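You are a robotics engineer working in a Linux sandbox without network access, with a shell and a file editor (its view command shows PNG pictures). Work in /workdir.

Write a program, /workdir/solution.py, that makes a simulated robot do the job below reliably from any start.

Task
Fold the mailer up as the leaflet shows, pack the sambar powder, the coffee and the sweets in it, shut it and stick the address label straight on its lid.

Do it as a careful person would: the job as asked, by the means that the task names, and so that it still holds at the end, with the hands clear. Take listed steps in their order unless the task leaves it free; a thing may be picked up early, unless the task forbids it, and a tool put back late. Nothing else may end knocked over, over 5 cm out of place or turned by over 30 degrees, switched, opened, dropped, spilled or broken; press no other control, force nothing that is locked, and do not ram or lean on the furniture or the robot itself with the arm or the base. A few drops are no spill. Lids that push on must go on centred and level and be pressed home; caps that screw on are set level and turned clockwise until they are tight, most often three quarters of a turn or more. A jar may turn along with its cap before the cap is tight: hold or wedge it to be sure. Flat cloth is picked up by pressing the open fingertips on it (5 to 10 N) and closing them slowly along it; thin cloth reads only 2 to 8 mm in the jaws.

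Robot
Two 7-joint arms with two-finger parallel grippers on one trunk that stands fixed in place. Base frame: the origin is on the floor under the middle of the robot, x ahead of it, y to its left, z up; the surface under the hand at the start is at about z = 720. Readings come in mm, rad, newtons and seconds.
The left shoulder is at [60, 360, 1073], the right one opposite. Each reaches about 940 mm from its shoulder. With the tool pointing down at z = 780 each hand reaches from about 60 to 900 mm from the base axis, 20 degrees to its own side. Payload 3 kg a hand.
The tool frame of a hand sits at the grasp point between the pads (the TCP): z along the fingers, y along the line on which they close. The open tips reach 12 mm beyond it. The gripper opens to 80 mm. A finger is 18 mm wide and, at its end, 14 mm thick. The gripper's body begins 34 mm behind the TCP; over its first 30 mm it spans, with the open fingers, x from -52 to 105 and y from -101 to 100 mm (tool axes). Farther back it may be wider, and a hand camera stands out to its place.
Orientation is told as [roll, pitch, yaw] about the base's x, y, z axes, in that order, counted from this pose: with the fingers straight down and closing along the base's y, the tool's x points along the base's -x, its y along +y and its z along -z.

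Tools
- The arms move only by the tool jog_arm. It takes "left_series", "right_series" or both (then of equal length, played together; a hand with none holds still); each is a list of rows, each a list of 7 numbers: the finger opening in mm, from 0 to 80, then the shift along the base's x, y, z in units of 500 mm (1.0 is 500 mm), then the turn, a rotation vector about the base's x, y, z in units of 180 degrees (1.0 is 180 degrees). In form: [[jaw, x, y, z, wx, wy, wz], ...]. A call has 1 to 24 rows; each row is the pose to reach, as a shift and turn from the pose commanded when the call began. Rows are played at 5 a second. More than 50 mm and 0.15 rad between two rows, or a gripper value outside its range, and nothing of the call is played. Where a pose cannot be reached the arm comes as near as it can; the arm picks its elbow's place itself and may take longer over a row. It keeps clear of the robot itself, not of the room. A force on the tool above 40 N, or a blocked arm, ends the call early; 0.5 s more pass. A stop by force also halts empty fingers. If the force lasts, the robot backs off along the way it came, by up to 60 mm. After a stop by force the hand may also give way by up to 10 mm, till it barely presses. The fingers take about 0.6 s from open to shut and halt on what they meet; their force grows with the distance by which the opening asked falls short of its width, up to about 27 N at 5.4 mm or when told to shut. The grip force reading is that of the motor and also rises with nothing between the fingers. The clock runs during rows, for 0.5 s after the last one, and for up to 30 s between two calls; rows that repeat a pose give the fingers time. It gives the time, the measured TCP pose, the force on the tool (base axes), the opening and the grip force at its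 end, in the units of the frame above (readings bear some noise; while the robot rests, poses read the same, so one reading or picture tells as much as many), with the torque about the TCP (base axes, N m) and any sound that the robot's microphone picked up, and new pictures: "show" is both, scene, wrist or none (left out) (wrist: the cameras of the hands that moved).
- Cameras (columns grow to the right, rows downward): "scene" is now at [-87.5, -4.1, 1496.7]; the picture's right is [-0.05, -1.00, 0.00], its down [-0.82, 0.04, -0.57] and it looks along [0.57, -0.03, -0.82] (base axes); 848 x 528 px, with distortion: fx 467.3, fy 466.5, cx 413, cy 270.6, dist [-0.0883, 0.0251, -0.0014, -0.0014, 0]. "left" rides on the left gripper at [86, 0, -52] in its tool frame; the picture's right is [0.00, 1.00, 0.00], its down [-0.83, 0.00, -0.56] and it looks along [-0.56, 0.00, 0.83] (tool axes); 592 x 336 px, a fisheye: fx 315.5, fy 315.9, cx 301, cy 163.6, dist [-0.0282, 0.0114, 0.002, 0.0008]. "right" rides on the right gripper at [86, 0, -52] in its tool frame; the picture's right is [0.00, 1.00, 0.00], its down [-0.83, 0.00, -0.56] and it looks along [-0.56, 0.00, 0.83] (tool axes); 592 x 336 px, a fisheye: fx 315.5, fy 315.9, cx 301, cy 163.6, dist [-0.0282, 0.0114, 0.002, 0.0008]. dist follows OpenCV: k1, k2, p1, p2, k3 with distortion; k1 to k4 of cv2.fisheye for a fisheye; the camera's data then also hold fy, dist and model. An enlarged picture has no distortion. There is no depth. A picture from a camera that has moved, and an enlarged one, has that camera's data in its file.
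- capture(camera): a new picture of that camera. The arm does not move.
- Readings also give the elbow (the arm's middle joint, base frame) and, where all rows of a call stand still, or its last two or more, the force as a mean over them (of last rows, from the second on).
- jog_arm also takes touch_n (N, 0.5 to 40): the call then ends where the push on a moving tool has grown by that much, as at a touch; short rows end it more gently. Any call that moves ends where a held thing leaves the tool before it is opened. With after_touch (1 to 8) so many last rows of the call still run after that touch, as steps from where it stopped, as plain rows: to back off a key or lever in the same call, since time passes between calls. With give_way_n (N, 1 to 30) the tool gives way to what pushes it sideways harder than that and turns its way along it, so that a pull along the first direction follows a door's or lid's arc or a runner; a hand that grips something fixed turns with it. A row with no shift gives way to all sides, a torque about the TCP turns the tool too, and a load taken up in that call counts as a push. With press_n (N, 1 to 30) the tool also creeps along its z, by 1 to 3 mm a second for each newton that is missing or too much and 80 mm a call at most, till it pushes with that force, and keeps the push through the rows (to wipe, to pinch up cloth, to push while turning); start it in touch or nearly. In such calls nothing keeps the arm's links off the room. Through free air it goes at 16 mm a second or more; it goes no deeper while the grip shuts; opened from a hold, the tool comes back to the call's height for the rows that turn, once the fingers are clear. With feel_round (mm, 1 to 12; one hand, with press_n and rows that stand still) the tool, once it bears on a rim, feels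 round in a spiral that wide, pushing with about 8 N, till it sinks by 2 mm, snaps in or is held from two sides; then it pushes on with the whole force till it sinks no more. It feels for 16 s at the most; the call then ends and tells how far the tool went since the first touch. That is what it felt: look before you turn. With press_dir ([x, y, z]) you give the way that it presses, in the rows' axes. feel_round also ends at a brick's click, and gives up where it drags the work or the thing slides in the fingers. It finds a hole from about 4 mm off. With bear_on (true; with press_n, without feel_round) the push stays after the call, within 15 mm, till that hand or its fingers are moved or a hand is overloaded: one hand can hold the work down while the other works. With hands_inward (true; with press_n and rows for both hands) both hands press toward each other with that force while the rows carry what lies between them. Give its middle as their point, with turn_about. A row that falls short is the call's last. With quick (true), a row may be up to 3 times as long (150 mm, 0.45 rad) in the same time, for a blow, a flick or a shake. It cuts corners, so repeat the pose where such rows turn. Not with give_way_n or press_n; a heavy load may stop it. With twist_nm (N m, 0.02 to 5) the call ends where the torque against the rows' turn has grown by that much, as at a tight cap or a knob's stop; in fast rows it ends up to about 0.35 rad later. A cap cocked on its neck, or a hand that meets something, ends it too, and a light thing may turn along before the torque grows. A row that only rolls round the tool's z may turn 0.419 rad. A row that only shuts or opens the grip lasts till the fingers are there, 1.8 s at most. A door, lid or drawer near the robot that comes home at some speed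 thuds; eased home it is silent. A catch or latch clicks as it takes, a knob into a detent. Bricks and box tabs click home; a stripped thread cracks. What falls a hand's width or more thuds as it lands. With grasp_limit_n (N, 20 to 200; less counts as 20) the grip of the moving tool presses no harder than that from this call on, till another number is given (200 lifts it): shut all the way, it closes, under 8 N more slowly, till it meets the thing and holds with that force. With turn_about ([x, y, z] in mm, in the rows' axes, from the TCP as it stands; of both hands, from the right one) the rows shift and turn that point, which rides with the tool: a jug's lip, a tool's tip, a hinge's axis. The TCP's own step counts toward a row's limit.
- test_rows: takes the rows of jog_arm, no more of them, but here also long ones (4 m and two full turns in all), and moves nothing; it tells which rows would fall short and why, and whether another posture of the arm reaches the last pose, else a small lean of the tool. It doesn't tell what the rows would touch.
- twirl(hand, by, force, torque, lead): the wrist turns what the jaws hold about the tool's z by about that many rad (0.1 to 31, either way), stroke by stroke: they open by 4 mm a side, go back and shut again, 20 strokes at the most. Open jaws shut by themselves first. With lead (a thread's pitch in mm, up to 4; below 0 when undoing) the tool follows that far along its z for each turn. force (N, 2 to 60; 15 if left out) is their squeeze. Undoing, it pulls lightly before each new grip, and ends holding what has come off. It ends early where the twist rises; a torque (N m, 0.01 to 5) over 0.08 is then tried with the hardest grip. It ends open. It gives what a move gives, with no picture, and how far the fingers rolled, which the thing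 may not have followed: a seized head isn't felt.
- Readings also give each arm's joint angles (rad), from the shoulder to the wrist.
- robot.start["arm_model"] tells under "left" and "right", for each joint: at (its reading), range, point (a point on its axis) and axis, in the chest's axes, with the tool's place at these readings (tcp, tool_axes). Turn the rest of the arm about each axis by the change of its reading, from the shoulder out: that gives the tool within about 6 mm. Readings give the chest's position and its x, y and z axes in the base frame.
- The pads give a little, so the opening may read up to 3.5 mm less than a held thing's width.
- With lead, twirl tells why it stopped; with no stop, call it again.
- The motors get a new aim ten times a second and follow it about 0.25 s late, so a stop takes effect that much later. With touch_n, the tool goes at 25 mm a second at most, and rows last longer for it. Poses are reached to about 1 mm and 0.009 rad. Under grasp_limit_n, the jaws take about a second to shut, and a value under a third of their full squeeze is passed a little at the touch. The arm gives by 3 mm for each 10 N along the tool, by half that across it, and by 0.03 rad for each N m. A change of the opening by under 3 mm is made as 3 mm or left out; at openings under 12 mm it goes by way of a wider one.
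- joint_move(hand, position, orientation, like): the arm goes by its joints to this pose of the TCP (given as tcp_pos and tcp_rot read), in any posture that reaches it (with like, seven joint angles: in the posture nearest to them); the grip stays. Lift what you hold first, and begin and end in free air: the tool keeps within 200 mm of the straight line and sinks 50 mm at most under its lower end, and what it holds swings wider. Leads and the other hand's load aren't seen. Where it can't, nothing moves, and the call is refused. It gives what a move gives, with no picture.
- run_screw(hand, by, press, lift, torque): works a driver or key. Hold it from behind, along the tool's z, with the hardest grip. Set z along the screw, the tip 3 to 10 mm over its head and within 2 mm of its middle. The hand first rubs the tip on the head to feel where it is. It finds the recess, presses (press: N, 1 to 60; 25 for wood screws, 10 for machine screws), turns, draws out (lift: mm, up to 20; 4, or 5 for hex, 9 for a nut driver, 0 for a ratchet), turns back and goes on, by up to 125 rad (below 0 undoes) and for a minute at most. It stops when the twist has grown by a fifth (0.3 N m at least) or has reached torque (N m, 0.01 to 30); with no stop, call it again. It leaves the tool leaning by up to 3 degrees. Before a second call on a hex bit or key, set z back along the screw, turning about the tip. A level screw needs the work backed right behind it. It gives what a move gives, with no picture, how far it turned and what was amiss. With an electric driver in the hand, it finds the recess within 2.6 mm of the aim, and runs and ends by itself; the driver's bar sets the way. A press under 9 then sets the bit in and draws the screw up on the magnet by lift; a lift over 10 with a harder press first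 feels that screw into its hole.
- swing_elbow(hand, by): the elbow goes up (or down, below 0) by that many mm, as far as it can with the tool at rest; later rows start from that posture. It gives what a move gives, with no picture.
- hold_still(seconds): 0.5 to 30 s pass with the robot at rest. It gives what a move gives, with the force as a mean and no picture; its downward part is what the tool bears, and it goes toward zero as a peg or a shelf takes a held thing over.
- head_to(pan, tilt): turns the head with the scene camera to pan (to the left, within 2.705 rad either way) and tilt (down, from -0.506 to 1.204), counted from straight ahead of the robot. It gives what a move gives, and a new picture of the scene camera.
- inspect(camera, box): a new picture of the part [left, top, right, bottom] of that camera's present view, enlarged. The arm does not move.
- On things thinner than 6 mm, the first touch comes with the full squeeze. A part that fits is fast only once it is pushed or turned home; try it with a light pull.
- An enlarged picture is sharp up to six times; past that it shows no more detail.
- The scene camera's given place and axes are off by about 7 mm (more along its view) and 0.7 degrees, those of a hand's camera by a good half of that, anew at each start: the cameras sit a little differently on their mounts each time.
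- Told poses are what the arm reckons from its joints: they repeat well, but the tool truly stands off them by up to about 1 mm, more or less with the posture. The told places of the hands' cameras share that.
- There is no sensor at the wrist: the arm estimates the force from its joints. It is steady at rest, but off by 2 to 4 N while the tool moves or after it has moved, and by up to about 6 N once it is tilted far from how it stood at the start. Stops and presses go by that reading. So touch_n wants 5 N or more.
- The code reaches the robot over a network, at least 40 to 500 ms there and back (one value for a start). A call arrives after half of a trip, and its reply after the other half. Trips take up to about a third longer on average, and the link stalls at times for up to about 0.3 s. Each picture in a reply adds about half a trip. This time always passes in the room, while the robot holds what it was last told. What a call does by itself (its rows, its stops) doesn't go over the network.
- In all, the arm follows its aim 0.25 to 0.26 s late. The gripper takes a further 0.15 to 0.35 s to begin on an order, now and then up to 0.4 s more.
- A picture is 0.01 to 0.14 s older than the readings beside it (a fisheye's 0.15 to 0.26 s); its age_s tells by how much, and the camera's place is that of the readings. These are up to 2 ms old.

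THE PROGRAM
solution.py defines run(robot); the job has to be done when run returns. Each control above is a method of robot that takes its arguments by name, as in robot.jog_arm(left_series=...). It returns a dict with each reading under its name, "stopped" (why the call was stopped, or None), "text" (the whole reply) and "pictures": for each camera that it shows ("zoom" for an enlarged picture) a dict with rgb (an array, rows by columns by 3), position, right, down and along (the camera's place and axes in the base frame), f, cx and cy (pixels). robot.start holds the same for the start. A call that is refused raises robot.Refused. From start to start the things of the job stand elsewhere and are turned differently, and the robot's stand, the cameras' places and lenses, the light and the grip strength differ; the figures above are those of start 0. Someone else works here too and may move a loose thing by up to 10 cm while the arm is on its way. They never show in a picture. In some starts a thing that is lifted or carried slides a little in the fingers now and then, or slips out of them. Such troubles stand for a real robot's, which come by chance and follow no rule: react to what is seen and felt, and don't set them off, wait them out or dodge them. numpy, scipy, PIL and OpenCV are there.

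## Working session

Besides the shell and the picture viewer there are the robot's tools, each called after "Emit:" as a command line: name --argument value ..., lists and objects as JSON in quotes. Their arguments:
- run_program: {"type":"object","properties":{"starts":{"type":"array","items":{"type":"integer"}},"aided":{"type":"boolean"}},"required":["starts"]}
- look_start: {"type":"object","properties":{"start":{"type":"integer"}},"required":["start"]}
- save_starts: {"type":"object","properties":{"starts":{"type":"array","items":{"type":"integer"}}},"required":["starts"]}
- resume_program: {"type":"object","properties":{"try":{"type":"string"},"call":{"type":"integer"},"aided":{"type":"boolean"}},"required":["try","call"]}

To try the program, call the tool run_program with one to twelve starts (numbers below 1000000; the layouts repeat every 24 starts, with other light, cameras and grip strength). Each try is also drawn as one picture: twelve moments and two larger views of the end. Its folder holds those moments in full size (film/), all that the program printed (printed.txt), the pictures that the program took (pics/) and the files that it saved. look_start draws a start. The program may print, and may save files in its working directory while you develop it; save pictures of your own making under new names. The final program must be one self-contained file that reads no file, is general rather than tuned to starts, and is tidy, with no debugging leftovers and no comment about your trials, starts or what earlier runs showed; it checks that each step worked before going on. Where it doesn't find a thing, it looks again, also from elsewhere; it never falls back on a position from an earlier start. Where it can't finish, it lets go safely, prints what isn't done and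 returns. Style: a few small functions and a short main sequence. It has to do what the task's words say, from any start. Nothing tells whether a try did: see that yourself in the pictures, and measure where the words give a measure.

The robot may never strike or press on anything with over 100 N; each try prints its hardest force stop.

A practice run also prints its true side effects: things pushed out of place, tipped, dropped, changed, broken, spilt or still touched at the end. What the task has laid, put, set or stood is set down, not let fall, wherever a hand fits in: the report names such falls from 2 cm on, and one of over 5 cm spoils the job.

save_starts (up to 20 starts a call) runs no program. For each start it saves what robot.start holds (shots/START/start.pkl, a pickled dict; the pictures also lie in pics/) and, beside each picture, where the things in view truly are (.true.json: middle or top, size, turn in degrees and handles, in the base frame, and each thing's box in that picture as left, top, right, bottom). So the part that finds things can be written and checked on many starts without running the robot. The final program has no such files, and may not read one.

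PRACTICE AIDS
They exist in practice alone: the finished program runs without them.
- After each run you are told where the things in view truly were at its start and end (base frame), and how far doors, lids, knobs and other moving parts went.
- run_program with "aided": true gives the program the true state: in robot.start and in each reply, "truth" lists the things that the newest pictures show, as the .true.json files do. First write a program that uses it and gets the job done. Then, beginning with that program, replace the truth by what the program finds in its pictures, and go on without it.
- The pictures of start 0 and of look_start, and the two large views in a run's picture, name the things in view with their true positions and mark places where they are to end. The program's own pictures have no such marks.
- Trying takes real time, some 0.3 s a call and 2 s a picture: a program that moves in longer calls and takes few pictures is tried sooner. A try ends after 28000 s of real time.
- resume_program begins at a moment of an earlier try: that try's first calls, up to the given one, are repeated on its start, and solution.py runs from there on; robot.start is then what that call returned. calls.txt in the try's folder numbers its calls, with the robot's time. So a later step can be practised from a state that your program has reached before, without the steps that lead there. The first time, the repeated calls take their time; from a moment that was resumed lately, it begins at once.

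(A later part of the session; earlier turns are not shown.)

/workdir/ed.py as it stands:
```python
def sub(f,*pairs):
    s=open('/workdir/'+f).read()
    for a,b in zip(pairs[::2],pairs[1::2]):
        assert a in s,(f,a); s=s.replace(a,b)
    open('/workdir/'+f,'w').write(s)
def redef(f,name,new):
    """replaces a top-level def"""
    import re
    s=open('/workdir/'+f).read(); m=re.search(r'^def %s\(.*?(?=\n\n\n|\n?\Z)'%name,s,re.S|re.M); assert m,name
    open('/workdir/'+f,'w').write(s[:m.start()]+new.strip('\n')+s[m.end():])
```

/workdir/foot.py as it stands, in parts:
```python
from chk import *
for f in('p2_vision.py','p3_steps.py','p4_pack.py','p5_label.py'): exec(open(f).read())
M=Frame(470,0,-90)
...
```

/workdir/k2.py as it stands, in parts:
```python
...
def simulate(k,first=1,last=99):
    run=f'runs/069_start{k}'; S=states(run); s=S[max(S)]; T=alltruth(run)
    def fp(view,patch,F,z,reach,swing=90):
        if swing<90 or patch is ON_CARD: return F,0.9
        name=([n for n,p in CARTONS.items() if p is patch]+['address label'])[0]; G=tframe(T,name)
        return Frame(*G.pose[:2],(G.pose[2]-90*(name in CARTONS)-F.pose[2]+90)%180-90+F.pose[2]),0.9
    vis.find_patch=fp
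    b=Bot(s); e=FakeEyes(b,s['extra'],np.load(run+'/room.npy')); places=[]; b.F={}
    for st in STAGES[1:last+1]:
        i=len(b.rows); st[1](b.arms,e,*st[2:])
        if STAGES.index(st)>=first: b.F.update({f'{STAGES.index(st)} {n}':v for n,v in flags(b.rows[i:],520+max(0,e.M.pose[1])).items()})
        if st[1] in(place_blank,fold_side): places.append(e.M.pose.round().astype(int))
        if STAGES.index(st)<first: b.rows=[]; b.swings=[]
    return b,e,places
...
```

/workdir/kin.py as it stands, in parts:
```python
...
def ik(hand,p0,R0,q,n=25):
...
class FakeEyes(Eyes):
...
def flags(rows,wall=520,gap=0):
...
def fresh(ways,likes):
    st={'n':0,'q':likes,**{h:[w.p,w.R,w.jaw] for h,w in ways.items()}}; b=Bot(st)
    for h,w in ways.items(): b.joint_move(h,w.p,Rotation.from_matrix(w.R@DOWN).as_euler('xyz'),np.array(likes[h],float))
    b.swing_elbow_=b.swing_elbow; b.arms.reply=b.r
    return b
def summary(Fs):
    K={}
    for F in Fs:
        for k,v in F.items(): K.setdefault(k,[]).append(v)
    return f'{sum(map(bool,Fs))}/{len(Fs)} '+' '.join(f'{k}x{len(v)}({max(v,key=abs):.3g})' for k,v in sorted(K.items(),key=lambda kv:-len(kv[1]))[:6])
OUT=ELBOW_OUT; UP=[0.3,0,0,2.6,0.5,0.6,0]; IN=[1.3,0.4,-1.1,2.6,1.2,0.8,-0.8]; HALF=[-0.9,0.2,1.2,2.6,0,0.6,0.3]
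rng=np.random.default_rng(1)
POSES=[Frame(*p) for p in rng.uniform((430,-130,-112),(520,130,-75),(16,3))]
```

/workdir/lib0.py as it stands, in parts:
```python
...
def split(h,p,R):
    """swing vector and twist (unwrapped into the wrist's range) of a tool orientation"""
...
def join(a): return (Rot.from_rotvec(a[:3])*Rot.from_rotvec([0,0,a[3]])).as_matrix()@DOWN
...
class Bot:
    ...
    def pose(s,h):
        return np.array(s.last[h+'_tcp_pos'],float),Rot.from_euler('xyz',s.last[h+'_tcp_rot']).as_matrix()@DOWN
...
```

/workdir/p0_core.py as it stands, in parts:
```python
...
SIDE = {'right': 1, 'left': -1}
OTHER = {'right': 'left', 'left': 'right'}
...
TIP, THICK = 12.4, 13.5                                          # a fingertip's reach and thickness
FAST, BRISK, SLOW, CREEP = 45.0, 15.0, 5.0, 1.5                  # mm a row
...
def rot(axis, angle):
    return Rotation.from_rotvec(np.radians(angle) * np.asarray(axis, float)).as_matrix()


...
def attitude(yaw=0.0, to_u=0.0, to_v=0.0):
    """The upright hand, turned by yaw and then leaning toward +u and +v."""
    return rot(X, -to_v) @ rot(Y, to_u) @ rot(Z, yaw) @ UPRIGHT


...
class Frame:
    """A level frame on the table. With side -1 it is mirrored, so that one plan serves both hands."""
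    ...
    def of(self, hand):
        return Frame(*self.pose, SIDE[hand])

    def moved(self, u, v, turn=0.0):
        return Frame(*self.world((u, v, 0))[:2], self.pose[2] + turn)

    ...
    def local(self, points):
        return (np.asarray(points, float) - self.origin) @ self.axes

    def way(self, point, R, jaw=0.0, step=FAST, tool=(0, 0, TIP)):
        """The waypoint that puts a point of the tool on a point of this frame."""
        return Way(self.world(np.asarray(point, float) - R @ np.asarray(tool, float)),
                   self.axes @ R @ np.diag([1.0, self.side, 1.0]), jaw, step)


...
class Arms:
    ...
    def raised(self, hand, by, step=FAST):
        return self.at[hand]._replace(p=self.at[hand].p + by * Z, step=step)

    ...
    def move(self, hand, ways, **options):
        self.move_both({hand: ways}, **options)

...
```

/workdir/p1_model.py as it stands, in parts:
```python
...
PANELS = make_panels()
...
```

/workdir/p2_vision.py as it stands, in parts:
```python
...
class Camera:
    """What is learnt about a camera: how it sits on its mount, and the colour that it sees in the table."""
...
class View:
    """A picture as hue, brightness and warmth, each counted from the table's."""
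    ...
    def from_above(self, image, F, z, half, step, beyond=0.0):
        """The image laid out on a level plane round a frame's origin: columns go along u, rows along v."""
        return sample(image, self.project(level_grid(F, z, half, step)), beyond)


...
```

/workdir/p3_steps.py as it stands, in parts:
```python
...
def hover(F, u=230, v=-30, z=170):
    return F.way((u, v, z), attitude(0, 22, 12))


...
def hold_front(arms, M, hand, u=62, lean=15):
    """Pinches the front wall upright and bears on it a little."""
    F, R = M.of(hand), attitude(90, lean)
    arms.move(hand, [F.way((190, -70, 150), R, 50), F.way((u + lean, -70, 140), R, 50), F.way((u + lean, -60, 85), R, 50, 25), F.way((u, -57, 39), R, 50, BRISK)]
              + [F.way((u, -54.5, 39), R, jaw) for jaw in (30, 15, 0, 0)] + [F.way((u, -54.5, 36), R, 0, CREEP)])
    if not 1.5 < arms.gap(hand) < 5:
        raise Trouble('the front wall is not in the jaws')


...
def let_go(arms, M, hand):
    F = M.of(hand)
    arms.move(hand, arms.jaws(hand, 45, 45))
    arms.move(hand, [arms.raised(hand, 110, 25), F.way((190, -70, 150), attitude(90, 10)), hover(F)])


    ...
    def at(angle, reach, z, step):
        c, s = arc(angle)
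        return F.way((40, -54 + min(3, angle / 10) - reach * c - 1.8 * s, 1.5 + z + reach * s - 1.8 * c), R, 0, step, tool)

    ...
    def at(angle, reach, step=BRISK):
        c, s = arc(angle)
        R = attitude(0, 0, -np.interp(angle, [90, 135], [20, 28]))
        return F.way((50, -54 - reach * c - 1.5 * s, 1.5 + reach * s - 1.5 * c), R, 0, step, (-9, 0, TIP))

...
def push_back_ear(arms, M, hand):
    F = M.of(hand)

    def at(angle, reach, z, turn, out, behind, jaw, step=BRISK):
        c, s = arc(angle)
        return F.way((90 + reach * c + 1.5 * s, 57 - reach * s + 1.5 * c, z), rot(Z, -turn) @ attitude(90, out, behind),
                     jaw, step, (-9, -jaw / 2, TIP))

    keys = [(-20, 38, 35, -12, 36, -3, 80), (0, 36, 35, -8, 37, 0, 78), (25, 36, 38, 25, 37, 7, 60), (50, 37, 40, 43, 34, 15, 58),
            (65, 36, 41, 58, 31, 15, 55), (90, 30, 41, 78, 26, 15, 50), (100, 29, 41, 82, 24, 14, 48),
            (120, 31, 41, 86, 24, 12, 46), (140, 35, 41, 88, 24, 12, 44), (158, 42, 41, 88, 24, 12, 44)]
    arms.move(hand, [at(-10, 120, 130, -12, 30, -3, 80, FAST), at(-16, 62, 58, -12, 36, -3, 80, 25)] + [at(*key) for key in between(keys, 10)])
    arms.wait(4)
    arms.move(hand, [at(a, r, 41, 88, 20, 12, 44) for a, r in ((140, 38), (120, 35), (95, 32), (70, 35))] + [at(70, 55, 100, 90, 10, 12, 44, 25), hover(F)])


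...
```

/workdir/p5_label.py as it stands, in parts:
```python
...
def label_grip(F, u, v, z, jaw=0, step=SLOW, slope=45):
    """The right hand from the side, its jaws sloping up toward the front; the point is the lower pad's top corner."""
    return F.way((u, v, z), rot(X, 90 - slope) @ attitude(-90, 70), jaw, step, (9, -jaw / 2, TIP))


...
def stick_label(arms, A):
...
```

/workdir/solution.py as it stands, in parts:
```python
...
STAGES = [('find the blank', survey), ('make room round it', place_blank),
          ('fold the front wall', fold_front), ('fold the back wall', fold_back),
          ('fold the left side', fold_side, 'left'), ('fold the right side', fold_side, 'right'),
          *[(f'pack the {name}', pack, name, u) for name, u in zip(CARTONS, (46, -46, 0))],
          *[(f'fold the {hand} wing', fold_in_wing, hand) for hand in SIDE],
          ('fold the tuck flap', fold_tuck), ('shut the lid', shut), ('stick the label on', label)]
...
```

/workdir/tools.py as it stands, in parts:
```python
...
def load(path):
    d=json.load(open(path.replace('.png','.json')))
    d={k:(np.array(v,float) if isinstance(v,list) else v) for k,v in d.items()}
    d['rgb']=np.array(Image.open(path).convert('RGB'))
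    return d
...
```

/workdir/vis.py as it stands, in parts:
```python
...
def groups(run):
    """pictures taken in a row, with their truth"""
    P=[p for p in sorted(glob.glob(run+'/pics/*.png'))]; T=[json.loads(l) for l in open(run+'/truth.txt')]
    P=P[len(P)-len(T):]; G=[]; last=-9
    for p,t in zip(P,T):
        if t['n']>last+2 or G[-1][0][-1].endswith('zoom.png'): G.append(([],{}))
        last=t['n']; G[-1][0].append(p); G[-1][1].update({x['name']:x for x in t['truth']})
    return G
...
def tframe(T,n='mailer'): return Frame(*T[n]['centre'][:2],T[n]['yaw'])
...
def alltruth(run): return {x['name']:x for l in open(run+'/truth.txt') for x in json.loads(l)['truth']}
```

View /workdir/start0/pics/000_scene.png

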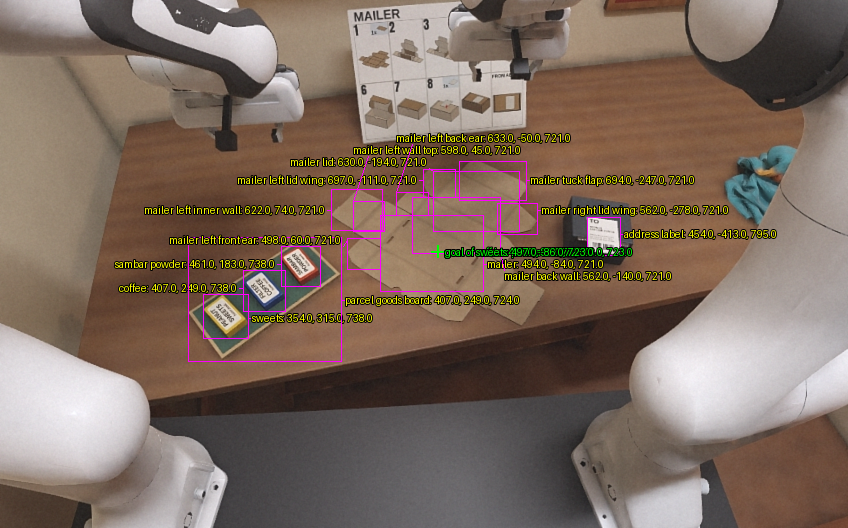

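```bash
cd /workdir && export OMP_NUM_THREADS=1 && cat > k5.py <<'E'
from kin import *
from multiprocessing import Pool
def job(a):
    f,yaw=a; Fs=[]; like=np.array(UP)*(1-f)+f*np.array(HALF)
    for M in POSES[:10]:
        M=Frame(*M.pose[:2],yaw)
        b=fresh({h:hover(M.of(h)) for h in SIDE},{'left':like,'right':OUT})
        hold_front(b.arms,M,'right'); push_back_ear(b.arms,M,'left'); Fs.append(flags(b.rows,520+max(0,M.pose[1])))
    return f'{f} {yaw} '+summary(Fs).replace('push_back_ear.l','')
A=[(f,y) for y in(-75,-90,-105,-120) for f in(0,0.4,0.6,0.8,1.0)]
print('\n'.join(Pool(2).map(job,A)))
E
time python3 k5.py 2>&1 | tail -22; python3 - <<'E' 2>&1 | tail -14
import sys; sys.argv=['k2']
import k2
from multiprocessing import Pool
k2.FIRST,k2.LAST=1,5
for k,p,F in Pool(2).map(k2.job,range(24,36)): print(k,*p)
E
```

```text
0 -75 10/10 :q5x10(2.86) :ERRx7(38.9) :dqx2(0.614) :nearx1(2.98)
0.4 -75 10/10 :q5x10(2.86) :ERRx7(38.9) :dqx2(0.614)
0.6 -75 9/10 :q5x9(2.86) :ERRx6(38.9) :dqx2(0.614)
0.8 -75 9/10 :q5x8(2.86) :ERRx6(36.2) :dqx2(0.614)
1.0 -75 10/10 :ERRx7(7.71) :wallx7(682) :q5x1(2.86) :nearx1(2.99)
0 -90 10/10 :q5x10(2.86) :ERRx10(42.4)
0.4 -90 10/10 :q5x10(2.86) :ERRx10(42.4) :l7-l6x5(-27.9) :dqx2(0.585)
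0.6 -90 10/10 :q5x8(2.86) :ERRx8(41.4) :l7-l6x5(-27.9) :dqx4(0.755) :wallx1(527)
0.8 -90 10/10 :l7-l6x6(-27.9) :q5x6(2.86) :ERRx6(41.4) :dqx5(0.755)
1.0 -90 10/10 :wallx10(646) :ERRx1(6.44)
0 -105 10/10 :q5x10(2.86) :ERRx10(44.3) hold_front.r:nearx3(3.02) :dqx2(0.776)
0.4 -105 10/10 :l7-l6x9(-27.6) :q5x7(2.86) :ERRx7(44.3) :dqx4(0.771) hold_front.r:nearx3(3.02)
0.6 -105 10/10 :l7-l6x10(-27.7) hold_front.r:nearx3(3.02) :q5x2(2.86) :dqx2(0.771) :ERRx2(35.8)
0.8 -105 9/10 :l7-l6x6(-27.3) hold_front.r:nearx3(3.02) :wallx2(524)
1.0 -105 10/10 :wallx8(606) hold_front.r:nearx3(3.02) :l7-l6x2(-2.77)
0 -120 10/10 hold_front.r:nearx7(3.04) :dqx3(0.609) :l7-l6x3(-27.5) :q5x3(2.86) :ERRx3(46.8) hold_front.r:ERRx3(43.1)
0.4 -120 10/10 :l7-l6x7(-27.2) hold_front.r:nearx7(3.04) hold_front.r:ERRx3(43.1)
0.6 -120 10/10 :l7-l6x7(-28.1) hold_front.r:nearx7(3.04) hold_front.r:ERRx3(43.1)
0.8 -120 9/10 hold_front.r:nearx7(3.04) :l7-l6x5(-20.6) hold_front.r:ERRx3(43.1)
1.0 -120 7/10 hold_front.r:nearx7(3.04) hold_front.r:ERRx3(43.1) :wallx1(534)
24 [ 520  -90 -105] [ 520  -90 -110] [ 470 -130  -90]
25 [450 -50 -90] [440 -40 -85] [ 470 -120  -90]
26 [470  40 -90] [490  40 -95] [470   0 -90]
27 [440 140 -95] [510  90 -85] [470 100 -90]
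28 [460 -80 -90] [ 440 -100  -85] [ 470 -100  -90]
29 [470   0 -90] [460 -60 -90] [470   0 -90]
30 [470  60 -90] [500  30 -85] [470  20 -90]
31 [440 -40 -90] [480 -60 -90] [470   0 -90]
32 [470 120 -90] [440 120 -90] [470  80 -90]
33 [450  60 -85] [510  60 -95] [470  20 -90]
34 [510 -20 -90] [430 -60 -80] [470   0 -90]
35 [480  90 -95] [ 470   70 -115] [470  50 -90]
real	0m8.627s
user	0m15.242s
sys	0m0.102s
```

```bash
cd /workdir && export OMP_NUM_THREADS=1 && cat > k5.py <<'E'
from kin import *
from multiprocessing import Pool
import sys
L=dict(OUT=OUT,UP=UP,IN=IN,HALF=HALF,MID=list(np.add(UP,HALF)/2))
hand=sys.argv[1]
def code(F):
    if not F: return '.'
    k=' '.join(F)
    for c,t in (('E','ERR'),('C','-'),('5',':q'),('W','wall'),('N','near'),('F','far'),('d','dq'),('z','elz')):
        if t in k: return c
def job(a):
    l,r,pose=a; M=Frame(*pose)
    b=fresh({h:hover(M.of(h)) for h in SIDE},{'left':L[l],'right':L[r]})
    hold_front(b.arms,M,OTHER[hand])
    for s in (push_back_ear,push_front_ear,square_back,raise_side,roll_side):
        s(b.arms,M,hand)
        if any(r['e']>2 for r in b.rows): break
    return code(flags(b.rows,520+max(0,M.pose[1])))
XS,YS,WS=(470,520,570,620),(120,60,0,-60,-120,-180),(-70,-90,-110)
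for lr in sys.argv[2:]:
    l,r=lr.split('/'); A=[(l,r,(x,y,w)) for x in XS for w in WS for y in YS]
    R=np.array(Pool(2).map(job,A)).reshape(len(XS),len(WS),len(YS)); print(lr,WS,YS)
    for x,row in zip(XS,R): print(x,'  '.join(''.join(c) for c in row))
E
time python3 k5.py left UP/OUT MID/OUT HALF/OUT IN/OUT 2>&1 | tail -22; python3 k5.py right UP/OUT HALF/OUT HALF/HALF 2>&1 | tail -22
```

```text
UP/OUT (-70, -90, -110) (120, 60, 0, -60, -120, -180)
470 EEEEEE  EEEEEE  EEEEEE
520 EEEEEE  EEEEEE  EEECEE
570 EEEEEE  EEEEEE  CCEEEE
620 EEEEEE  CEEEEE  EEEEEE
MID/OUT (-70, -90, -110) (120, 60, 0, -60, -120, -180)
470 EEEEEE  EEEEEE  CCCCCE
520 EEEEdE  CEEEEE  CCCCEE
570 EEEEE.  EEEFEE  CCEEEE
620 EEEEFE  CCEEEE  EEEEEE
HALF/OUT (-70, -90, -110) (120, 60, 0, -60, -120, -180)
470 EEEEEE  WWWW..  .WWWNE
520 EEEEdd  CWWW.E  ..WFEE
570 .WW...  .WWWEE  ..EEEE
620 CCW.FE  .FEEEE  EEEEEE
IN/OUT (-70, -90, -110) (120, 60, 0, -60, -120, -180)
470 EEEEEE  CCCEEE  CCCCCE
520 EEEEEE  CCCC.E  CCCCEE
570 EEEEEE  CCCCEE  CCEEEE
620 CCEdFE  CCEEEE  EEEEEE
UP/OUT (-70, -90, -110) (120, 60, 0, -60, -120, -180)
470 CNN...  CC....  EC...N
520 EF....  C.....  CC....
570 EEEF..  EF....  C.....
620 EEEEEE  EEEF..  C.....
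HALF/OUT (-70, -90, -110) (120, 60, 0, -60, -120, -180)
470 CNW...  ......  E....N
520 EF....  ......  ......
570 EEEF..  EF....  ......
620 EEEEEE  EEEF..  F.....
HALF/HALF (-70, -90, -110) (120, 60, 0, -60, -120, -180)
470 CNW..C  .....C  EEEEEE
520 EF....  C...CC  dEEEEE
570 EEE...  E.....  ..CCCC
620 EEEEEE  EEEF..  F.CCCC
real	0m24.236s
user	0m43.564s
sys	0m0.216s
```

```bash
cd /workdir && export OMP_NUM_THREADS=1 && cat > k4.py <<'E'
from kin import *
for M in (Frame(470,0,-90),Frame(470,0,-75)):
    b=fresh({h:hover(M.of(h)) for h in SIDE},{'left':HALF,'right':OUT}); hold_front(b.arms,M,'right',62,15); b.rows=[]
    print(b.q['left'],b.P['left'][3].round()); push_back_ear(b.arms,M,'left')
    for i,r in enumerate(b.rows):
        if i%3==2: print(i,M.local(r['w']['left'].p).round(),r['q'],r['P']['left'][3].round(),round(r['e']))
E
python3 k4.py 2>&1 | tail -42
```

```text
[-1.52  0.45  1.64  2.64 -0.05  0.68  0.24] [ 149.  488. 1360.]
2 [-234.  -11.  170.] [-1.41  0.56  1.49  2.61 -0.21  0.63 -0.1 ] [ 168.  518. 1338.] 0
5 [-232.    5.  160.] [-1.35  0.68  1.39  2.57 -0.38  0.6  -0.43] [ 185.  547. 1310.] 0
8 [-231.   21.  149.] [-1.31  0.8   1.32  2.53 -0.55  0.58 -0.77] [ 199.  572. 1278.] 0
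11 [-230.   37.  138.] [-1.29  0.93  1.27  2.48 -0.71  0.58 -1.11] [ 210.  595. 1244.] 0
14 [-201.   41.   97.] [-1.15  1.03  1.13  2.43 -0.81  0.49 -1.22] [ 246.  593. 1205.] 0
17 [-164.   38.   53.] [-0.99  1.12  1.    2.36 -0.86  0.38 -1.19] [ 284.  576. 1171.] 0
20 [-147.   28.   39.] [-0.92  1.12  0.95  2.36 -0.87  0.31 -1.12] [ 298.  563. 1166.] 0
23 [-140.   18.   41.] [-0.86  1.04  0.89  2.42 -0.87  0.15 -0.91] [ 304.  545. 1187.] 0
26 [-132.   13.   44.] [-0.7   0.92  0.77  2.47 -0.82 -0.09 -0.67] [ 317.  502. 1217.] 0
29 [-124.   10.   46.] [-0.5   0.82  0.64  2.53 -0.66 -0.31 -0.51] [ 326.  450. 1241.] 0
32 [-107.    0.   53.] [-0.36  0.76  0.62  2.59 -0.39 -0.43 -0.3 ] [ 325.  409. 1257.] 0
35 [-85.   2.  54.] [-0.02  0.67  0.54  2.59  0.08 -0.55 -0.12] [ 313.  324. 1277.] 0
38 [-67.  12.  54.] [ 0.25  0.61  0.44  2.5   0.49 -0.46 -0.03] [ 286.  265. 1288.] 0
41 [-50.  16.  53.] [ 0.47  0.61  0.32  2.42  0.71 -0.42 -0.05] [ 268.  226. 1287.] 0
44 [-32.  26.  53.] [ 0.57  0.63  0.25  2.34  0.79 -0.38 -0.07] [ 260.  209. 1282.] 0
47 [-69.  12.  54.] [ 0.4   0.57  0.34  2.45  0.72 -0.34 -0.07] [ 266.  242. 1298.] 0
50 [-89.   0.  95.] [ 0.53  0.35  0.17  2.53  0.77 -0.07 -0.07] [ 213.  254. 1342.] 0
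53 [-163.  -16.  148.] [ 0.47  0.07 -0.01  2.62  0.72  0.42 -0.17] [ 154.  314. 1382.] 0
[-1.8   0.57  1.87  2.89 -0.23  0.48  0.65] [ 103.  523. 1353.]
2 [-234.  -11.  170.] [-1.68  0.6   1.69  2.87 -0.37  0.42  0.28] [ 123.  539. 1339.] 0
5 [-232.    5.  160.] [-1.57  0.66  1.53  2.83 -0.54  0.37 -0.07] [ 142.  556. 1321.] 0
8 [-231.   21.  149.] [-1.49  0.72  1.39  2.78 -0.72  0.34 -0.41] [ 158.  574. 1300.] 0
11 [-230.   37.  138.] [-1.44  0.81  1.28  2.73 -0.91  0.32 -0.74] [ 171.  592. 1274.] 0
14 [-201.   41.   97.] [-1.18  0.86  1.04  2.64 -1.05  0.17 -0.79] [ 228.  580. 1246.] 0
17 [-164.   38.   53.] [-0.88  0.92  0.8   2.52 -1.13 -0.01 -0.69] [ 289.  542. 1219.] 0
20 [-147.   28.   39.] [-0.71  0.9   0.69  2.49 -1.13 -0.13 -0.59] [ 312.  508. 1220.] 0
23 [-140.   18.   41.] [-0.45  0.78  0.51  2.55 -0.95 -0.36 -0.45] [ 323.  443. 1248.] 0
26 [-132.   13.   44.] [-0.25  0.72  0.42  2.62 -0.65 -0.54 -0.4 ] [ 325.  393. 1261.] 0
29 [-124.   10.   46.] [-0.45  0.83  0.77  2.68  0.   -0.58 -0.81] [ 331.  428. 1242.] 6
32 [-107.    0.   53.] [-0.27  0.72  0.71  2.68  0.05 -0.58 -0.34] [ 317.  367. 1275.] 19
35 [-85.   2.  54.] [ 0.63  0.55 -0.01  2.63 -0.   -0.58  0.51] [ 251.  222. 1299.] 13
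38 [-67.  12.  54.] [ 0.92  0.56 -0.2   2.57  0.18 -0.43  0.77] [ 216.  182. 1298.] 0
41 [-50.  16.  53.] [ 1.09  0.59 -0.3   2.49  0.35 -0.32  0.77] [ 193.  157. 1292.] 0
44 [-32.  26.  53.] [ 1.12  0.62 -0.33  2.43  0.37 -0.27  0.78] [ 191.  149. 1285.] 0
47 [-69.  12.  54.] [ 0.96  0.53 -0.21  2.54  0.29 -0.29  0.77] [ 207.  183. 1305.] 0
50 [-89.   0.  95.] [ 0.82  0.32 -0.13  2.64  0.21 -0.12  0.76] [ 190.  238. 1347.] 0
53 [-163.  -16.  148.] [ 0.04 -0.01  0.55  2.75  0.88  0.27  0.05] [ 127.  314. 1389.] 0
```

```bash
cd /workdir && export OMP_NUM_THREADS=1 && cat vis.py | head -60; python3 - <<'E' 2>&1 | tail -14
from vis import *
import pickle
ims=[]
for k in range(12):
    st=pickle.load(open(f'shots/{k}/start.pkl','rb')); v=View(Camera((7,.7)),st['pictures']['scene'])
    im=v.from_above(st['pictures']['scene']['rgb'],Frame(600,300,-90),0,(700,400),4)[::-1].copy()
    for y in(500,600,700,800,900): c=int((700-(y-300))/4); cv2.line(im,(c,0),(c,200),(0,255,0) if y!=700 else (255,0,0),1)
    cv2.putText(im,str(k),(320,20),0,0.6,(255,255,0),2); ims.append(im)
cv2.imwrite('v/a.png',np.vstack([np.hstack(ims[i:i+3]) for i in range(0,12,3)])[...,::-1])
E
```

```text
import glob,json,time
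from tools import load
from PIL import Image
for f in sorted(glob.glob('/workdir/p[0-8]_*.py')): exec(open(f).read())
def outlines(M, folds):
    poses = panel_poses(folds)
    return [M.world(np.insert(np.array(panel[3], float), 2, 1.5, 1) @ poses[name][0].T + poses[name][1]) for name, panel in PANELS.items()]
def cams(): return {'scene':Camera((7,0.7)),'left':Camera((4,0.4)),'right':Camera((4,0.4))}
def view(C,p): return View(C[p.split('_')[-1][:-4].replace('zoom','scene')],load(p))
def draw(v,M,folds,e=None,s=1.0):
    im=cv2.resize(v.picture['rgb'],None,fx=s,fy=s,interpolation=cv2.INTER_CUBIC)
    for o in outlines(M,folds): cv2.polylines(im,[np.int32(np.clip((v.project(o)+.5)*s-.5,-5000,5000)*16)],True,(0,255,255),1,cv2.LINE_AA,4)
    if e is not None:
        for p in e.pixels[e.clearness>0.3]: cv2.circle(im,tuple(np.int32(((p+.5)*s-.5)*16)),20,(255,0,255),-1,cv2.LINE_AA,4)
    return im
def show(ims,c=3,w=600,h=350,out='v/a.png'):
    ims=[cv2.resize(i,(w,h),interpolation=cv2.INTER_AREA) for i in ims]; ims+=[np.zeros_like(ims[0])]*(-len(ims)%c)
    Image.fromarray(np.vstack([np.hstack(ims[i:i+c]) for i in range(0,len(ims),c)])).save(out)
np.set_printoptions(precision=2,suppress=True,linewidth=200)
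def pname(n):
    n=n.replace('mailer ','')
    return {'front wall':'front','back wall':'back','tuck flap':'tuck'}.get(n,n.replace('lid wing','wing').replace('wall top','top').replace('side wall','outer').replace(' wall',''))
def groups(run):
    """pictures taken in a row, with their truth"""
    P=[p for p in sorted(glob.glob(run+'/pics/*.png'))]; T=[json.loads(l) for l in open(run+'/truth.txt')]
    P=P[len(P)-len(T):]; G=[]; last=-9
    for p,t in zip(P,T):
        if t['n']>last+2 or G[-1][0][-1].endswith('zoom.png'): G.append(([],{}))
        last=t['n']; G[-1][0].append(p); G[-1][1].update({x['name']:x for x in t['truth']})
    return G
def tfolds(T): return {pname(n):t['now'] for n,t in T.items() if 'now' in t}
def tframe(T,n='mailer'): return Frame(*T[n]['centre'][:2],T[n]['yaw'])
def state(run):
    x=[json.loads(l) for l in open(run+'/states.txt')][-1]['extra']; C=cams()
    for k,(e,w) in x['cams'].items(): C[k].error=np.array(e); C[k].wood=np.float32(w)
    return C,x
def alltruth(run): return {x['name']:x for l in open(run+'/truth.txt') for x in json.loads(l)['truth']}
```

View /workdir/v/a.png

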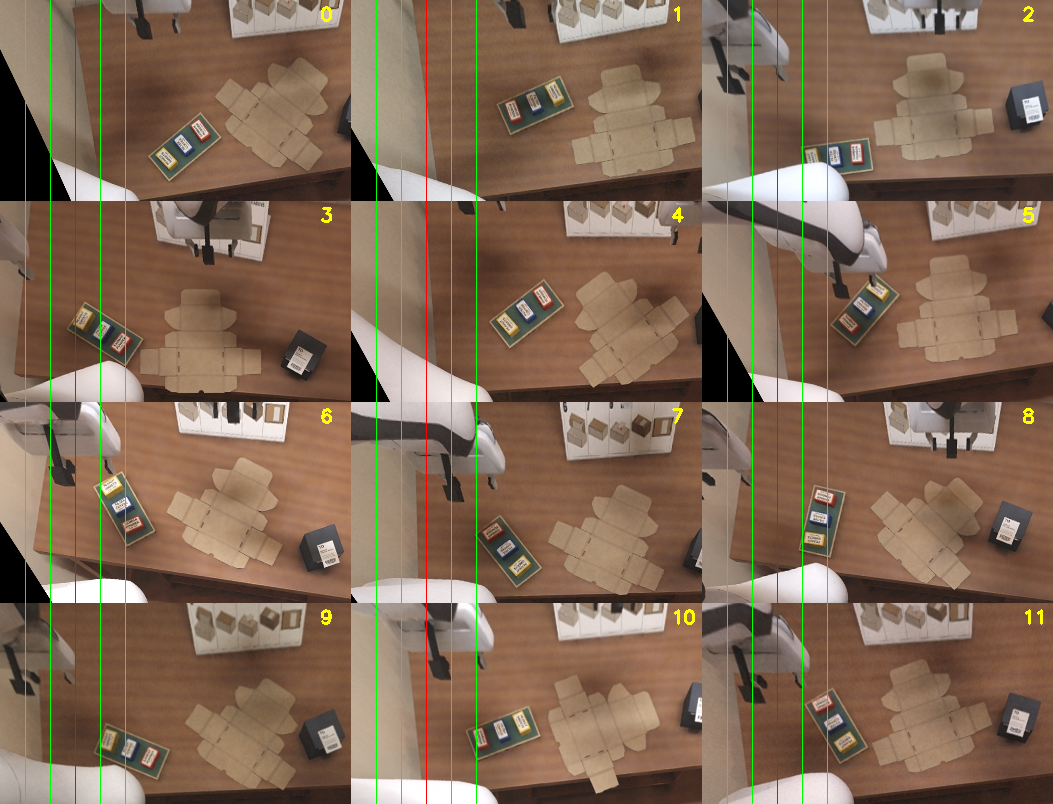

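```bash
cd /workdir && export OMP_NUM_THREADS=1 && python3 - <<'E'
from ed import *
sub('p3_steps.py','at(-10, 120, 130, -12, 30, -3, 80, FAST), at(-16, 62, 58, -12, 36, -3, 80, 25)','at(-10, 90, 110, -8, 26, -3, 80, FAST), at(-16, 62, 58, -12, 36, -3, 80, 25)',
 '''    arms.move(hand, [F.way((190, -70, 150), R, 50), F.way((u + lean, -70, 140), R, 50), F.way((u + lean, -60, 85), R, 50, 25), F.way((u, -57, 39), R, 50, BRISK)]''',
 '''    arms.move(hand, [F.way((u + lean, -85, 140), R, 50), F.way((u + lean, -60, 85), R, 50, 25), F.way((u, -57, 39), R, 50, BRISK)]''',
 '''[arms.raised(hand, 110, 25), F.way((190, -70, 150), attitude(90, 10)), hover(F)]''','''[arms.raised(hand, 60, 25), F.way((75, -85, 140), attitude(90, 15)), hover(F)]''')
sub('k5.py','520+max(0,M.pose[1])','575+max(0,M.pose[1]+50)','(470,520,570,620),(120,60,0,-60,-120,-180),(-70,-90,-110)','(440,470,500,530,560),(150,100,50,0,-50,-100,-150),(-85,-92,-100,-108,-115)')
sub('k2.py','520+max(0,e.M.pose[1])','575+max(0,e.M.pose[1]+50)')
E
python3 k5.py left HALF/OUT 2>&1 | tail -22; python3 k5.py right HALF/OUT 2>&1 | tail -22; cat chk.py
```

```text
HALF/OUT (-85, -92, -100, -108, -115) (150, 100, 50, 0, -50, -100, -150)
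440 EEEEEE.  EEEE...  C......  CC.NNNN  CCNNNEE
470 EEEE...  C......  CC.....  C.....E  C..NNNE
500 C......  C......  C.....E  .....FE  C....EE
530 C......  C.....E  .....EE  ....FEE  ....EEE
560 C.....E  .....EE  ....EEE  ...FEEE  ..FEEEE
HALF/OUT (-85, -92, -100, -108, -115) (150, 100, 50, 0, -50, -100, -150)
440 C......  C......  ......N  EE.NNNN  EEEEEEE
470 .......  .......  .......  EE....N  EEEENNN
500 .......  .......  .......  .......  EEE....
530 E......  F......  .......  .......  EE.....
560 EEF....  EF.....  F......  .......  EE.....
"""offline clearance + arm checks"""
exec(open('/workdir/p0_core.py').read()); exec(open('/workdir/p1_model.py').read())
import pickle
_S={}
for n,(par,pt,ax,ol) in PANELS.items():
    ol=np.array(ol,float); P=[]
    for a,b in zip(ol,np.roll(ol,-1,0)): P+=list(np.linspace(a,b,int(np.linalg.norm(b-a)/1.5)+2))
    lo,hi=ol.min(0),ol.max(0)
    P+=[(u,v) for u in np.arange(lo[0],hi[0],3) for v in np.arange(lo[1],hi[1],3) if cv2.pointPolygonTest(ol.astype(np.float32),(float(u),float(v)),False)>0]
    _S[n]=np.c_[np.array(P),np.full(len(P),1.5)]
def sbox(q,lo,hi):
    d=np.maximum(np.array(lo)-q,q-np.array(hi)); return np.linalg.norm(np.maximum(d,0),axis=1)+np.minimum(d.max(1),0)
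BOX={'palm':[((-21,-101,-60),(21,101,-34)),((-31,-101,-100),(31,101,-60))],'block':[((-52,-16,-82),(-28,16,-45))],'cam':[((75,-16,-85),(108,16,-50)),((25,-7,-85),(75,7,-58))]}
def sdf(q,j):
    o={k:np.min([sbox(q,*b) for b in B],0) for k,B in BOX.items()}
    for nm,s in(('fout',-1),('fin',1)):
        y=s*q[:,1]-j/2; d=np.c_[np.abs(q[:,0])-9,np.maximum(-y,(y-13.5-0.31*(12.4-q[:,2]))*0.955),np.maximum(q[:,2]-12.4,-34-q[:,2])]
        o[nm]=np.linalg.norm(np.maximum(d,0),axis=1)+np.minimum(d.max(1),0)
    d=np.c_[np.hypot(q[:,0],q[:,1])-np.where(q[:,2]<-150,55,44),np.maximum(q[:,2]+100,-290-q[:,2])]
    o['wrist']=np.linalg.norm(np.maximum(d,0),axis=1)+np.minimum(d.max(1),0)
    return o
def hand_pts(j):
    P=[(x,y,z) for B in BOX.values() for lo,hi in B for x in(lo[0],hi[0]) for y in(lo[1],hi[1]) for z in(lo[2],hi[2])]
    return np.array(P,float)
F0=Frame(0,0,0)
def clear(w,folds,T=None,lim=10,F=F0,label=''):
    """w: world waypoint in frame F; T: extra (R,t) on the mailer"""
    po=panel_poses(folds); out=[]
    for n in PANELS:
        R,t=po[n]; P=_S[n]@R.T+t
        if T: P=P@T[0].T+T[1]
        q=(F.world(P)-w.p)@w.R
        for k,d in sdf(q,w.jaw).items():
            if d.min()-1.5<lim: out.append((d.min()-1.5,k,n))
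    H=F.local(hand_pts(w.jaw)@w.R.T+w.p); low=H[H[:,2]<80]
    print(label,f'zmin {H[:,2].min():.0f} umax(z<80) {low[:,0].max() if len(low) else 0:.0f} |',', '.join(f'{k}-{n.replace("right ","R").replace("left ","L")} {d:.0f}' for d,k,n in sorted(out)))
AM=pickle.load(open('/workdir/shots/5/start.pkl','rb'))['arm_model']
def fk(hand,q):
    m=AM[hand]; R=np.eye(3); t=np.zeros(3); A=[];P=[]
    for i in range(7):
        a=R@np.array(m['axis'][i]); p=R@np.array(m['point'][i])+t; A.append(a); P.append(p)
        Q=Rotation.from_rotvec(a*(q[i]-m['at'][i])).as_matrix(); R=Q@R; t=Q@(t-p)+p
    tcp=R@np.array(m['tcp'])+t; A=np.array(A); P=np.array(P)
    return tcp+[0,0,1073],R@np.array(m['tool_axes']).T,np.vstack([np.cross(A,tcp-P).T/300,A.T]),P+[0,0,1073]
def ik(hand,w,q,n=30):
    rg=np.array(AM[hand]['range']); q=np.array(q,float)
    for i in range(n):
        p,R,J,_=fk(hand,q); e=np.r_[(w.p-p)/300,Rotation.from_matrix(w.R@R.T).as_rotvec()]
        if np.linalg.norm(e)<1e-3: break
        q=np.clip(q+J.T@np.linalg.solve(J@J.T+0.002*np.eye(6),e*min(1,0.2/np.linalg.norm(e))),rg[:,0],rg[:,1])
    return q,np.linalg.norm(e)*300
def kids(name):
    out=[name]
    for n,v in PANELS.items():
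        if v[0] in out: out.append(n)
    return out
def settle(w,folds,name,hi,lo,T=None):
    for a in np.arange(hi,lo,-0.5):
        f=dict(folds); f[name]=a; po=panel_poses(f)
        P=np.vstack([_S[n]@po[n][0].T+po[n][1] for n in kids(name)])
        if T: P=P@T[0].T+T[1]
        if min(d.min() for d in sdf((F0.world(P)-w.p)@w.R,w.jaw).values())<1.5: break
    return f,a
def cloud(folds):
    po=panel_poses(folds); return {n:F0.world(_S[n][::2]@po[n][0].T+po[n][1]) for n in PANELS}
def margin(w,C,push):
    """least clearance, not counting the pushing finger on its panel (which must not pierce it)"""
    A=np.vstack([P for n,P in C.items() if n!=push[1]]); q=(A-w.p)@w.R; q=q[np.abs(q[:,1])<130]
    m=min(d.min() for d in sdf(q,w.jaw).values())-1.5
    D=sdf((C[push[1]]-w.p)@w.R,w.jaw); pen=D.pop(push[0]).min()-1.5
    m=min(m,min(d.min() for k,d in D.items() if k[0]!='f')-1.5,F0.local(hand_pts(0)@w.R.T+w.p)[:,2].min()-10)
    return m,pen
```

```bash
cd /workdir && export OMP_NUM_THREADS=1 && cat > k6.py <<'E'
"""map of box poses that work for a stage: k6.py stage..."""
from kin import *
from multiprocessing import Pool
import sys
def code(F):
    F={k:v for k,v in F.items() if not k.startswith('crease_front') or 'ERR' in k}
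    k=' '.join(F)
    for c,t in (('E','ERR'),('C','-'),('5',':q'),('W','wall'),('N','near'),('F','far'),('d','dq'),('z','elz'),('.','')):
        if t in k: return c
def job(a):
    n,pose=a; M=Frame(*pose)
    b=fresh({h:hover(M.of(h)) for h in SIDE},{'left':UP,'right':OUT}); e=FakeEyes(b,{'M':pose,'folds':dict.fromkeys(PANELS,0)},None)
    vis.place_box=lambda *a:None
    if n==13: b.arms.move('right',[label_grip(M.moved(250,0),11,-6,190,step=25)]); b.rows=[]; stick_label(b.arms,M.moved(20,-3))
    else: STAGES[n][1](b.arms,e,*STAGES[n][2:])
    F=flags(b.rows,575+max(0,M.pose[1]+50)); return code(F),F
XS,YS,WS=(410,440,470,500,530),(150,100,50,0,-50,-100,-150),(-70,-80,-90,-100,-110)
if __name__=='__main__':
  print(WS,YS)
  for n in map(int,sys.argv[1:]):
    A=[(n,(x,y,w)) for x in XS for w in WS for y in YS]; O=Pool(2).map(job,A)
    R=np.array([o[0] for o in O]).reshape(len(XS),len(WS),len(YS)); print(STAGES[n][0],summary([o[1] for o in O]))
    for x,row in zip(XS,R): print(x,'  '.join(''.join(c) for c in row))
E
time python3 k6.py 2 3 9 10 11 12 13 2>&1 | tail -44
```

```text
(-70, -80, -90, -100, -110) (150, 100, 50, 0, -50, -100, -150)
fold the front wall 175/175 crease_front.r:block-camx165(-7.21) crease_front.r:dqx116(1.71) pry_front.r:dqx38(1.32) crease_front.r:nearx29(3.04) pry_front.r:nearx24(3.04) crease_front.r:ERRx18(29.3)
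410 CCCCNNE  .NN.dEN  ...dEEE  ...NEEE  dNNNEEE
440 NNNN..N  .....dE  ....dEE  ...ddEE  ..NNNEE
470 .......  ......d  ......E  .....EE  ....dNE
500 .......  .......  .......  ......d  ......F
530 .......  .......  .......  ......F  CCCCCCE
fold the back wall 64/175 lift_back.r:farx27(0.717) lift_back.r:ERRx21(19.5) hold_front.l:nearx17(3.04) unwind.l:nearx11(3.04) unwind.r:nearx11(3.04) crease_back.r:farx10(0.589)
410 ENNNN..  NNN....  C......  C......  CNNNEEN
440 EENN...  E......  C......  C......  C.NNNNN
470 EEE....  EE.....  F......  .......  C......
500 EEEEEF.  EEE....  EF.....  .......  .......
530 EEEEEEE  EEEEF..  EEF....  E......  .......
fold the right wing 47/175 fold_wing.r:nearx19(3.04) let_go.l:nearx17(3.04) fold_wing.r:ERRx17(28.3) hold_front.l:nearx16(3.04) unwind.l:nearx11(3.04) unwind.r:nearx11(3.04)
410 EEENN..  NNNd...  NN.....  ENNNN..  EEEEEEN
440 NNNN...  N......  N......  .......  EEEEENN
470 N......  .......  .......  .......  EEENNN.
500 .......  .......  .......  .......  EE.....
530 .......  .......  .......  .......  EE.....
fold the left wing 44/175 fold_wing.l:nearx18(3.04) fold_wing.l:ERRx14(21.4) let_go.r:nearx14(3.04) unwind.l:nearx11(3.04) unwind.r:nearx11(3.04) hold_front.r:nearx10(3.04)
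410 NNEEEEE  .NNN..E  ......N  ....NNN  .NNNEEE
440 NNNNNEE  .......  .......  ......N  ..NNNNN
470 .NNN.EE  .......  .......  .......  ......N
500 .....EE  .......  .......  .......  .......
530 .....EE  .......  .......  .......  .......
fold the tuck flap 60/175 crease_tuck.r:ERRx34(33.5) crease_tuck.r:nearx19(3.04) unwind.l:nearx11(3.04) unwind.r:nearx11(3.04) crease_tuck.r:dqx7(0.892) crease_tuck.r:q5x2(2.86)
410 NNNNN..  ENN....  ...E...  EEENN..  EEEEEEN
440 NNNN...  .......  ..dd...  EE.....  EEEEENN
470 .......  .......  ..E....  EE..E..  EEEENN.
500 .......  .......  .E.....  E...E..  EEEE...
530 .......  .......  dd.....  ....d..  EEE...d
shut the lid 68/175 shut_lid.r:farx51(0.733) shut_lid.r:ERRx41(17) unwind.l:nearx11(3.04) unwind.r:nearx11(3.04) shut_lid.r:dqx9(0.77) shut_lid.r:nearx8(3.03)
410 ENNNN..  ENN....  .......  .......  .NNNEEN
440 EENN...  EE.....  E......  .......  ..NNNNN
470 EEE....  EEF....  EE.....  F......  .......
500 EEEE...  EEEF...  EEF....  EF.....  .......
530 EEEEEF.  EEEEE..  EEEE...  EEF....  EF.....
stick the label on 76/175 stick_label.r:ERRx56(73.8) stick_label.r:nearx45(3.04) stick_label.l:nearx12(3.04) stick_label.r:elzx7(959) stick_label.r:q1x6(2.86) stick_label.r:dqx4(0.611)
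410 ENNNN..  NNN....  EEEN...  EEEEENN  EEEEEEE
440 NNNN...  .......  EE.....  EEEEENN  EEEEEEE
470 .......  .......  .......  EEEEN..  EEEEEEN
500 .......  .......  .......  EEE....  EEEEEEN
530 .......  .......  .......  EEE....  EEEEE..
real	1m39.134s
user	3m4.343s
sys	0m1.194s
```

```bash
cd /workdir && export OMP_NUM_THREADS=1 && cat > k7.py <<'E'
from kin import *
def family(hand,w,n=60):
    out=[]
    for like in rng.uniform(AM[hand]['range'][:,0]*[1,0,1,1,1,1,1],AM[hand]['range'][:,1],(n,7)):
        q,e,P=ik(hand,w.p,w.R,like,120)
        if e<0.5 and P[3][2]>1000: out.append((q,P))
    return out
if __name__=='__main__':
  for k in range(24,36):
    T=alltruth(f'runs/069_start{k}'); A=tframe(T,'address label'); o=f'{k} {A.pose.round()}'
    for lean in(70,80):
        Fm=family('right',A.way((11,-14,134),rot(X,45)@attitude(-90,lean),0,5,(9,0,TIP)))
        if Fm: q,P=min(Fm,key=lambda a:a[0][3]); o+=f' | {q.round(1) if lean==70 else ""} {q[3]:.2f}'
        else: o+=' | none'
    print(o)
E
python3 k7.py 2>&1 | tail -14; python3 -c "
from kin import *
print(AM['right']['range'].T)"
```

```text
/workdir/kin.py:29: RuntimeWarning: divide by zero encountered in scalar divide
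  q=np.clip(q+dq*min(1,0.1/np.abs(dq).max()),rg[:,0],rg[:,1])
24 [ 454. -413. -104.] | [-2.9 -0.6  2.2  2.5  1.6  1.8 -0.6] 2.55 |  2.42
25 [ 531. -443.  -75.] | [ 0.3  1.1 -1.1  1.9  1.5  2.3 -0.6] 1.90 |  1.74
26 [ 490. -301.  -78.] | [ 0.6  0.9 -1.   2.3  1.6  2.  -0.6] 2.33 |  2.19
27 [ 338. -176. -120.] | [-1.9  1.4  0.9  2.9  2.4  0.3 -2.3] 2.94 |  2.94
28 [ 429. -438.  -84.] | [ 0.5  1.4 -1.3  2.3  1.6  2.6 -0.8] 2.28 |  2.12
29 [ 505. -467.  -46.] | [ 0.3  1.7 -1.5  1.5  1.5  2.8 -1. ] 1.46 |  1.27
30 [ 356. -292.  -71.] | [ 1.1  1.6 -1.3  2.6  1.7  2.7 -0.9] 2.58 |  2.42
31 [ 337. -394. -111.] | [ 0.4  0.7 -1.2  2.9  1.5  1.9 -0.9] 2.86 |  2.72
32 [ 441. -204. -112.] | [-1.7  1.5  1.1  2.6  2.5  0.  -2.1] 2.60 |  2.54
33 [ 410. -296.  -67.] | [ 0.9  1.3 -1.3  2.4  1.6  2.5 -0.8] 2.40 |  2.24
34 [ 507. -375.  -99.] | [ 0.2  0.5 -0.7  2.4  1.6  1.7 -0.6] 2.44 |  2.31
35 [ 451. -233. -107.] | [ 1.5 -1.6 -2.2  2.4 -2.9 -0.2 -3.2] 2.43 |  2.29
[[-2.86 -1.73 -2.86  0.1  -2.86 -0.58 -3.65]
 [ 2.86  1.73  2.86  3.04  2.86  3.12  2.08]]
```

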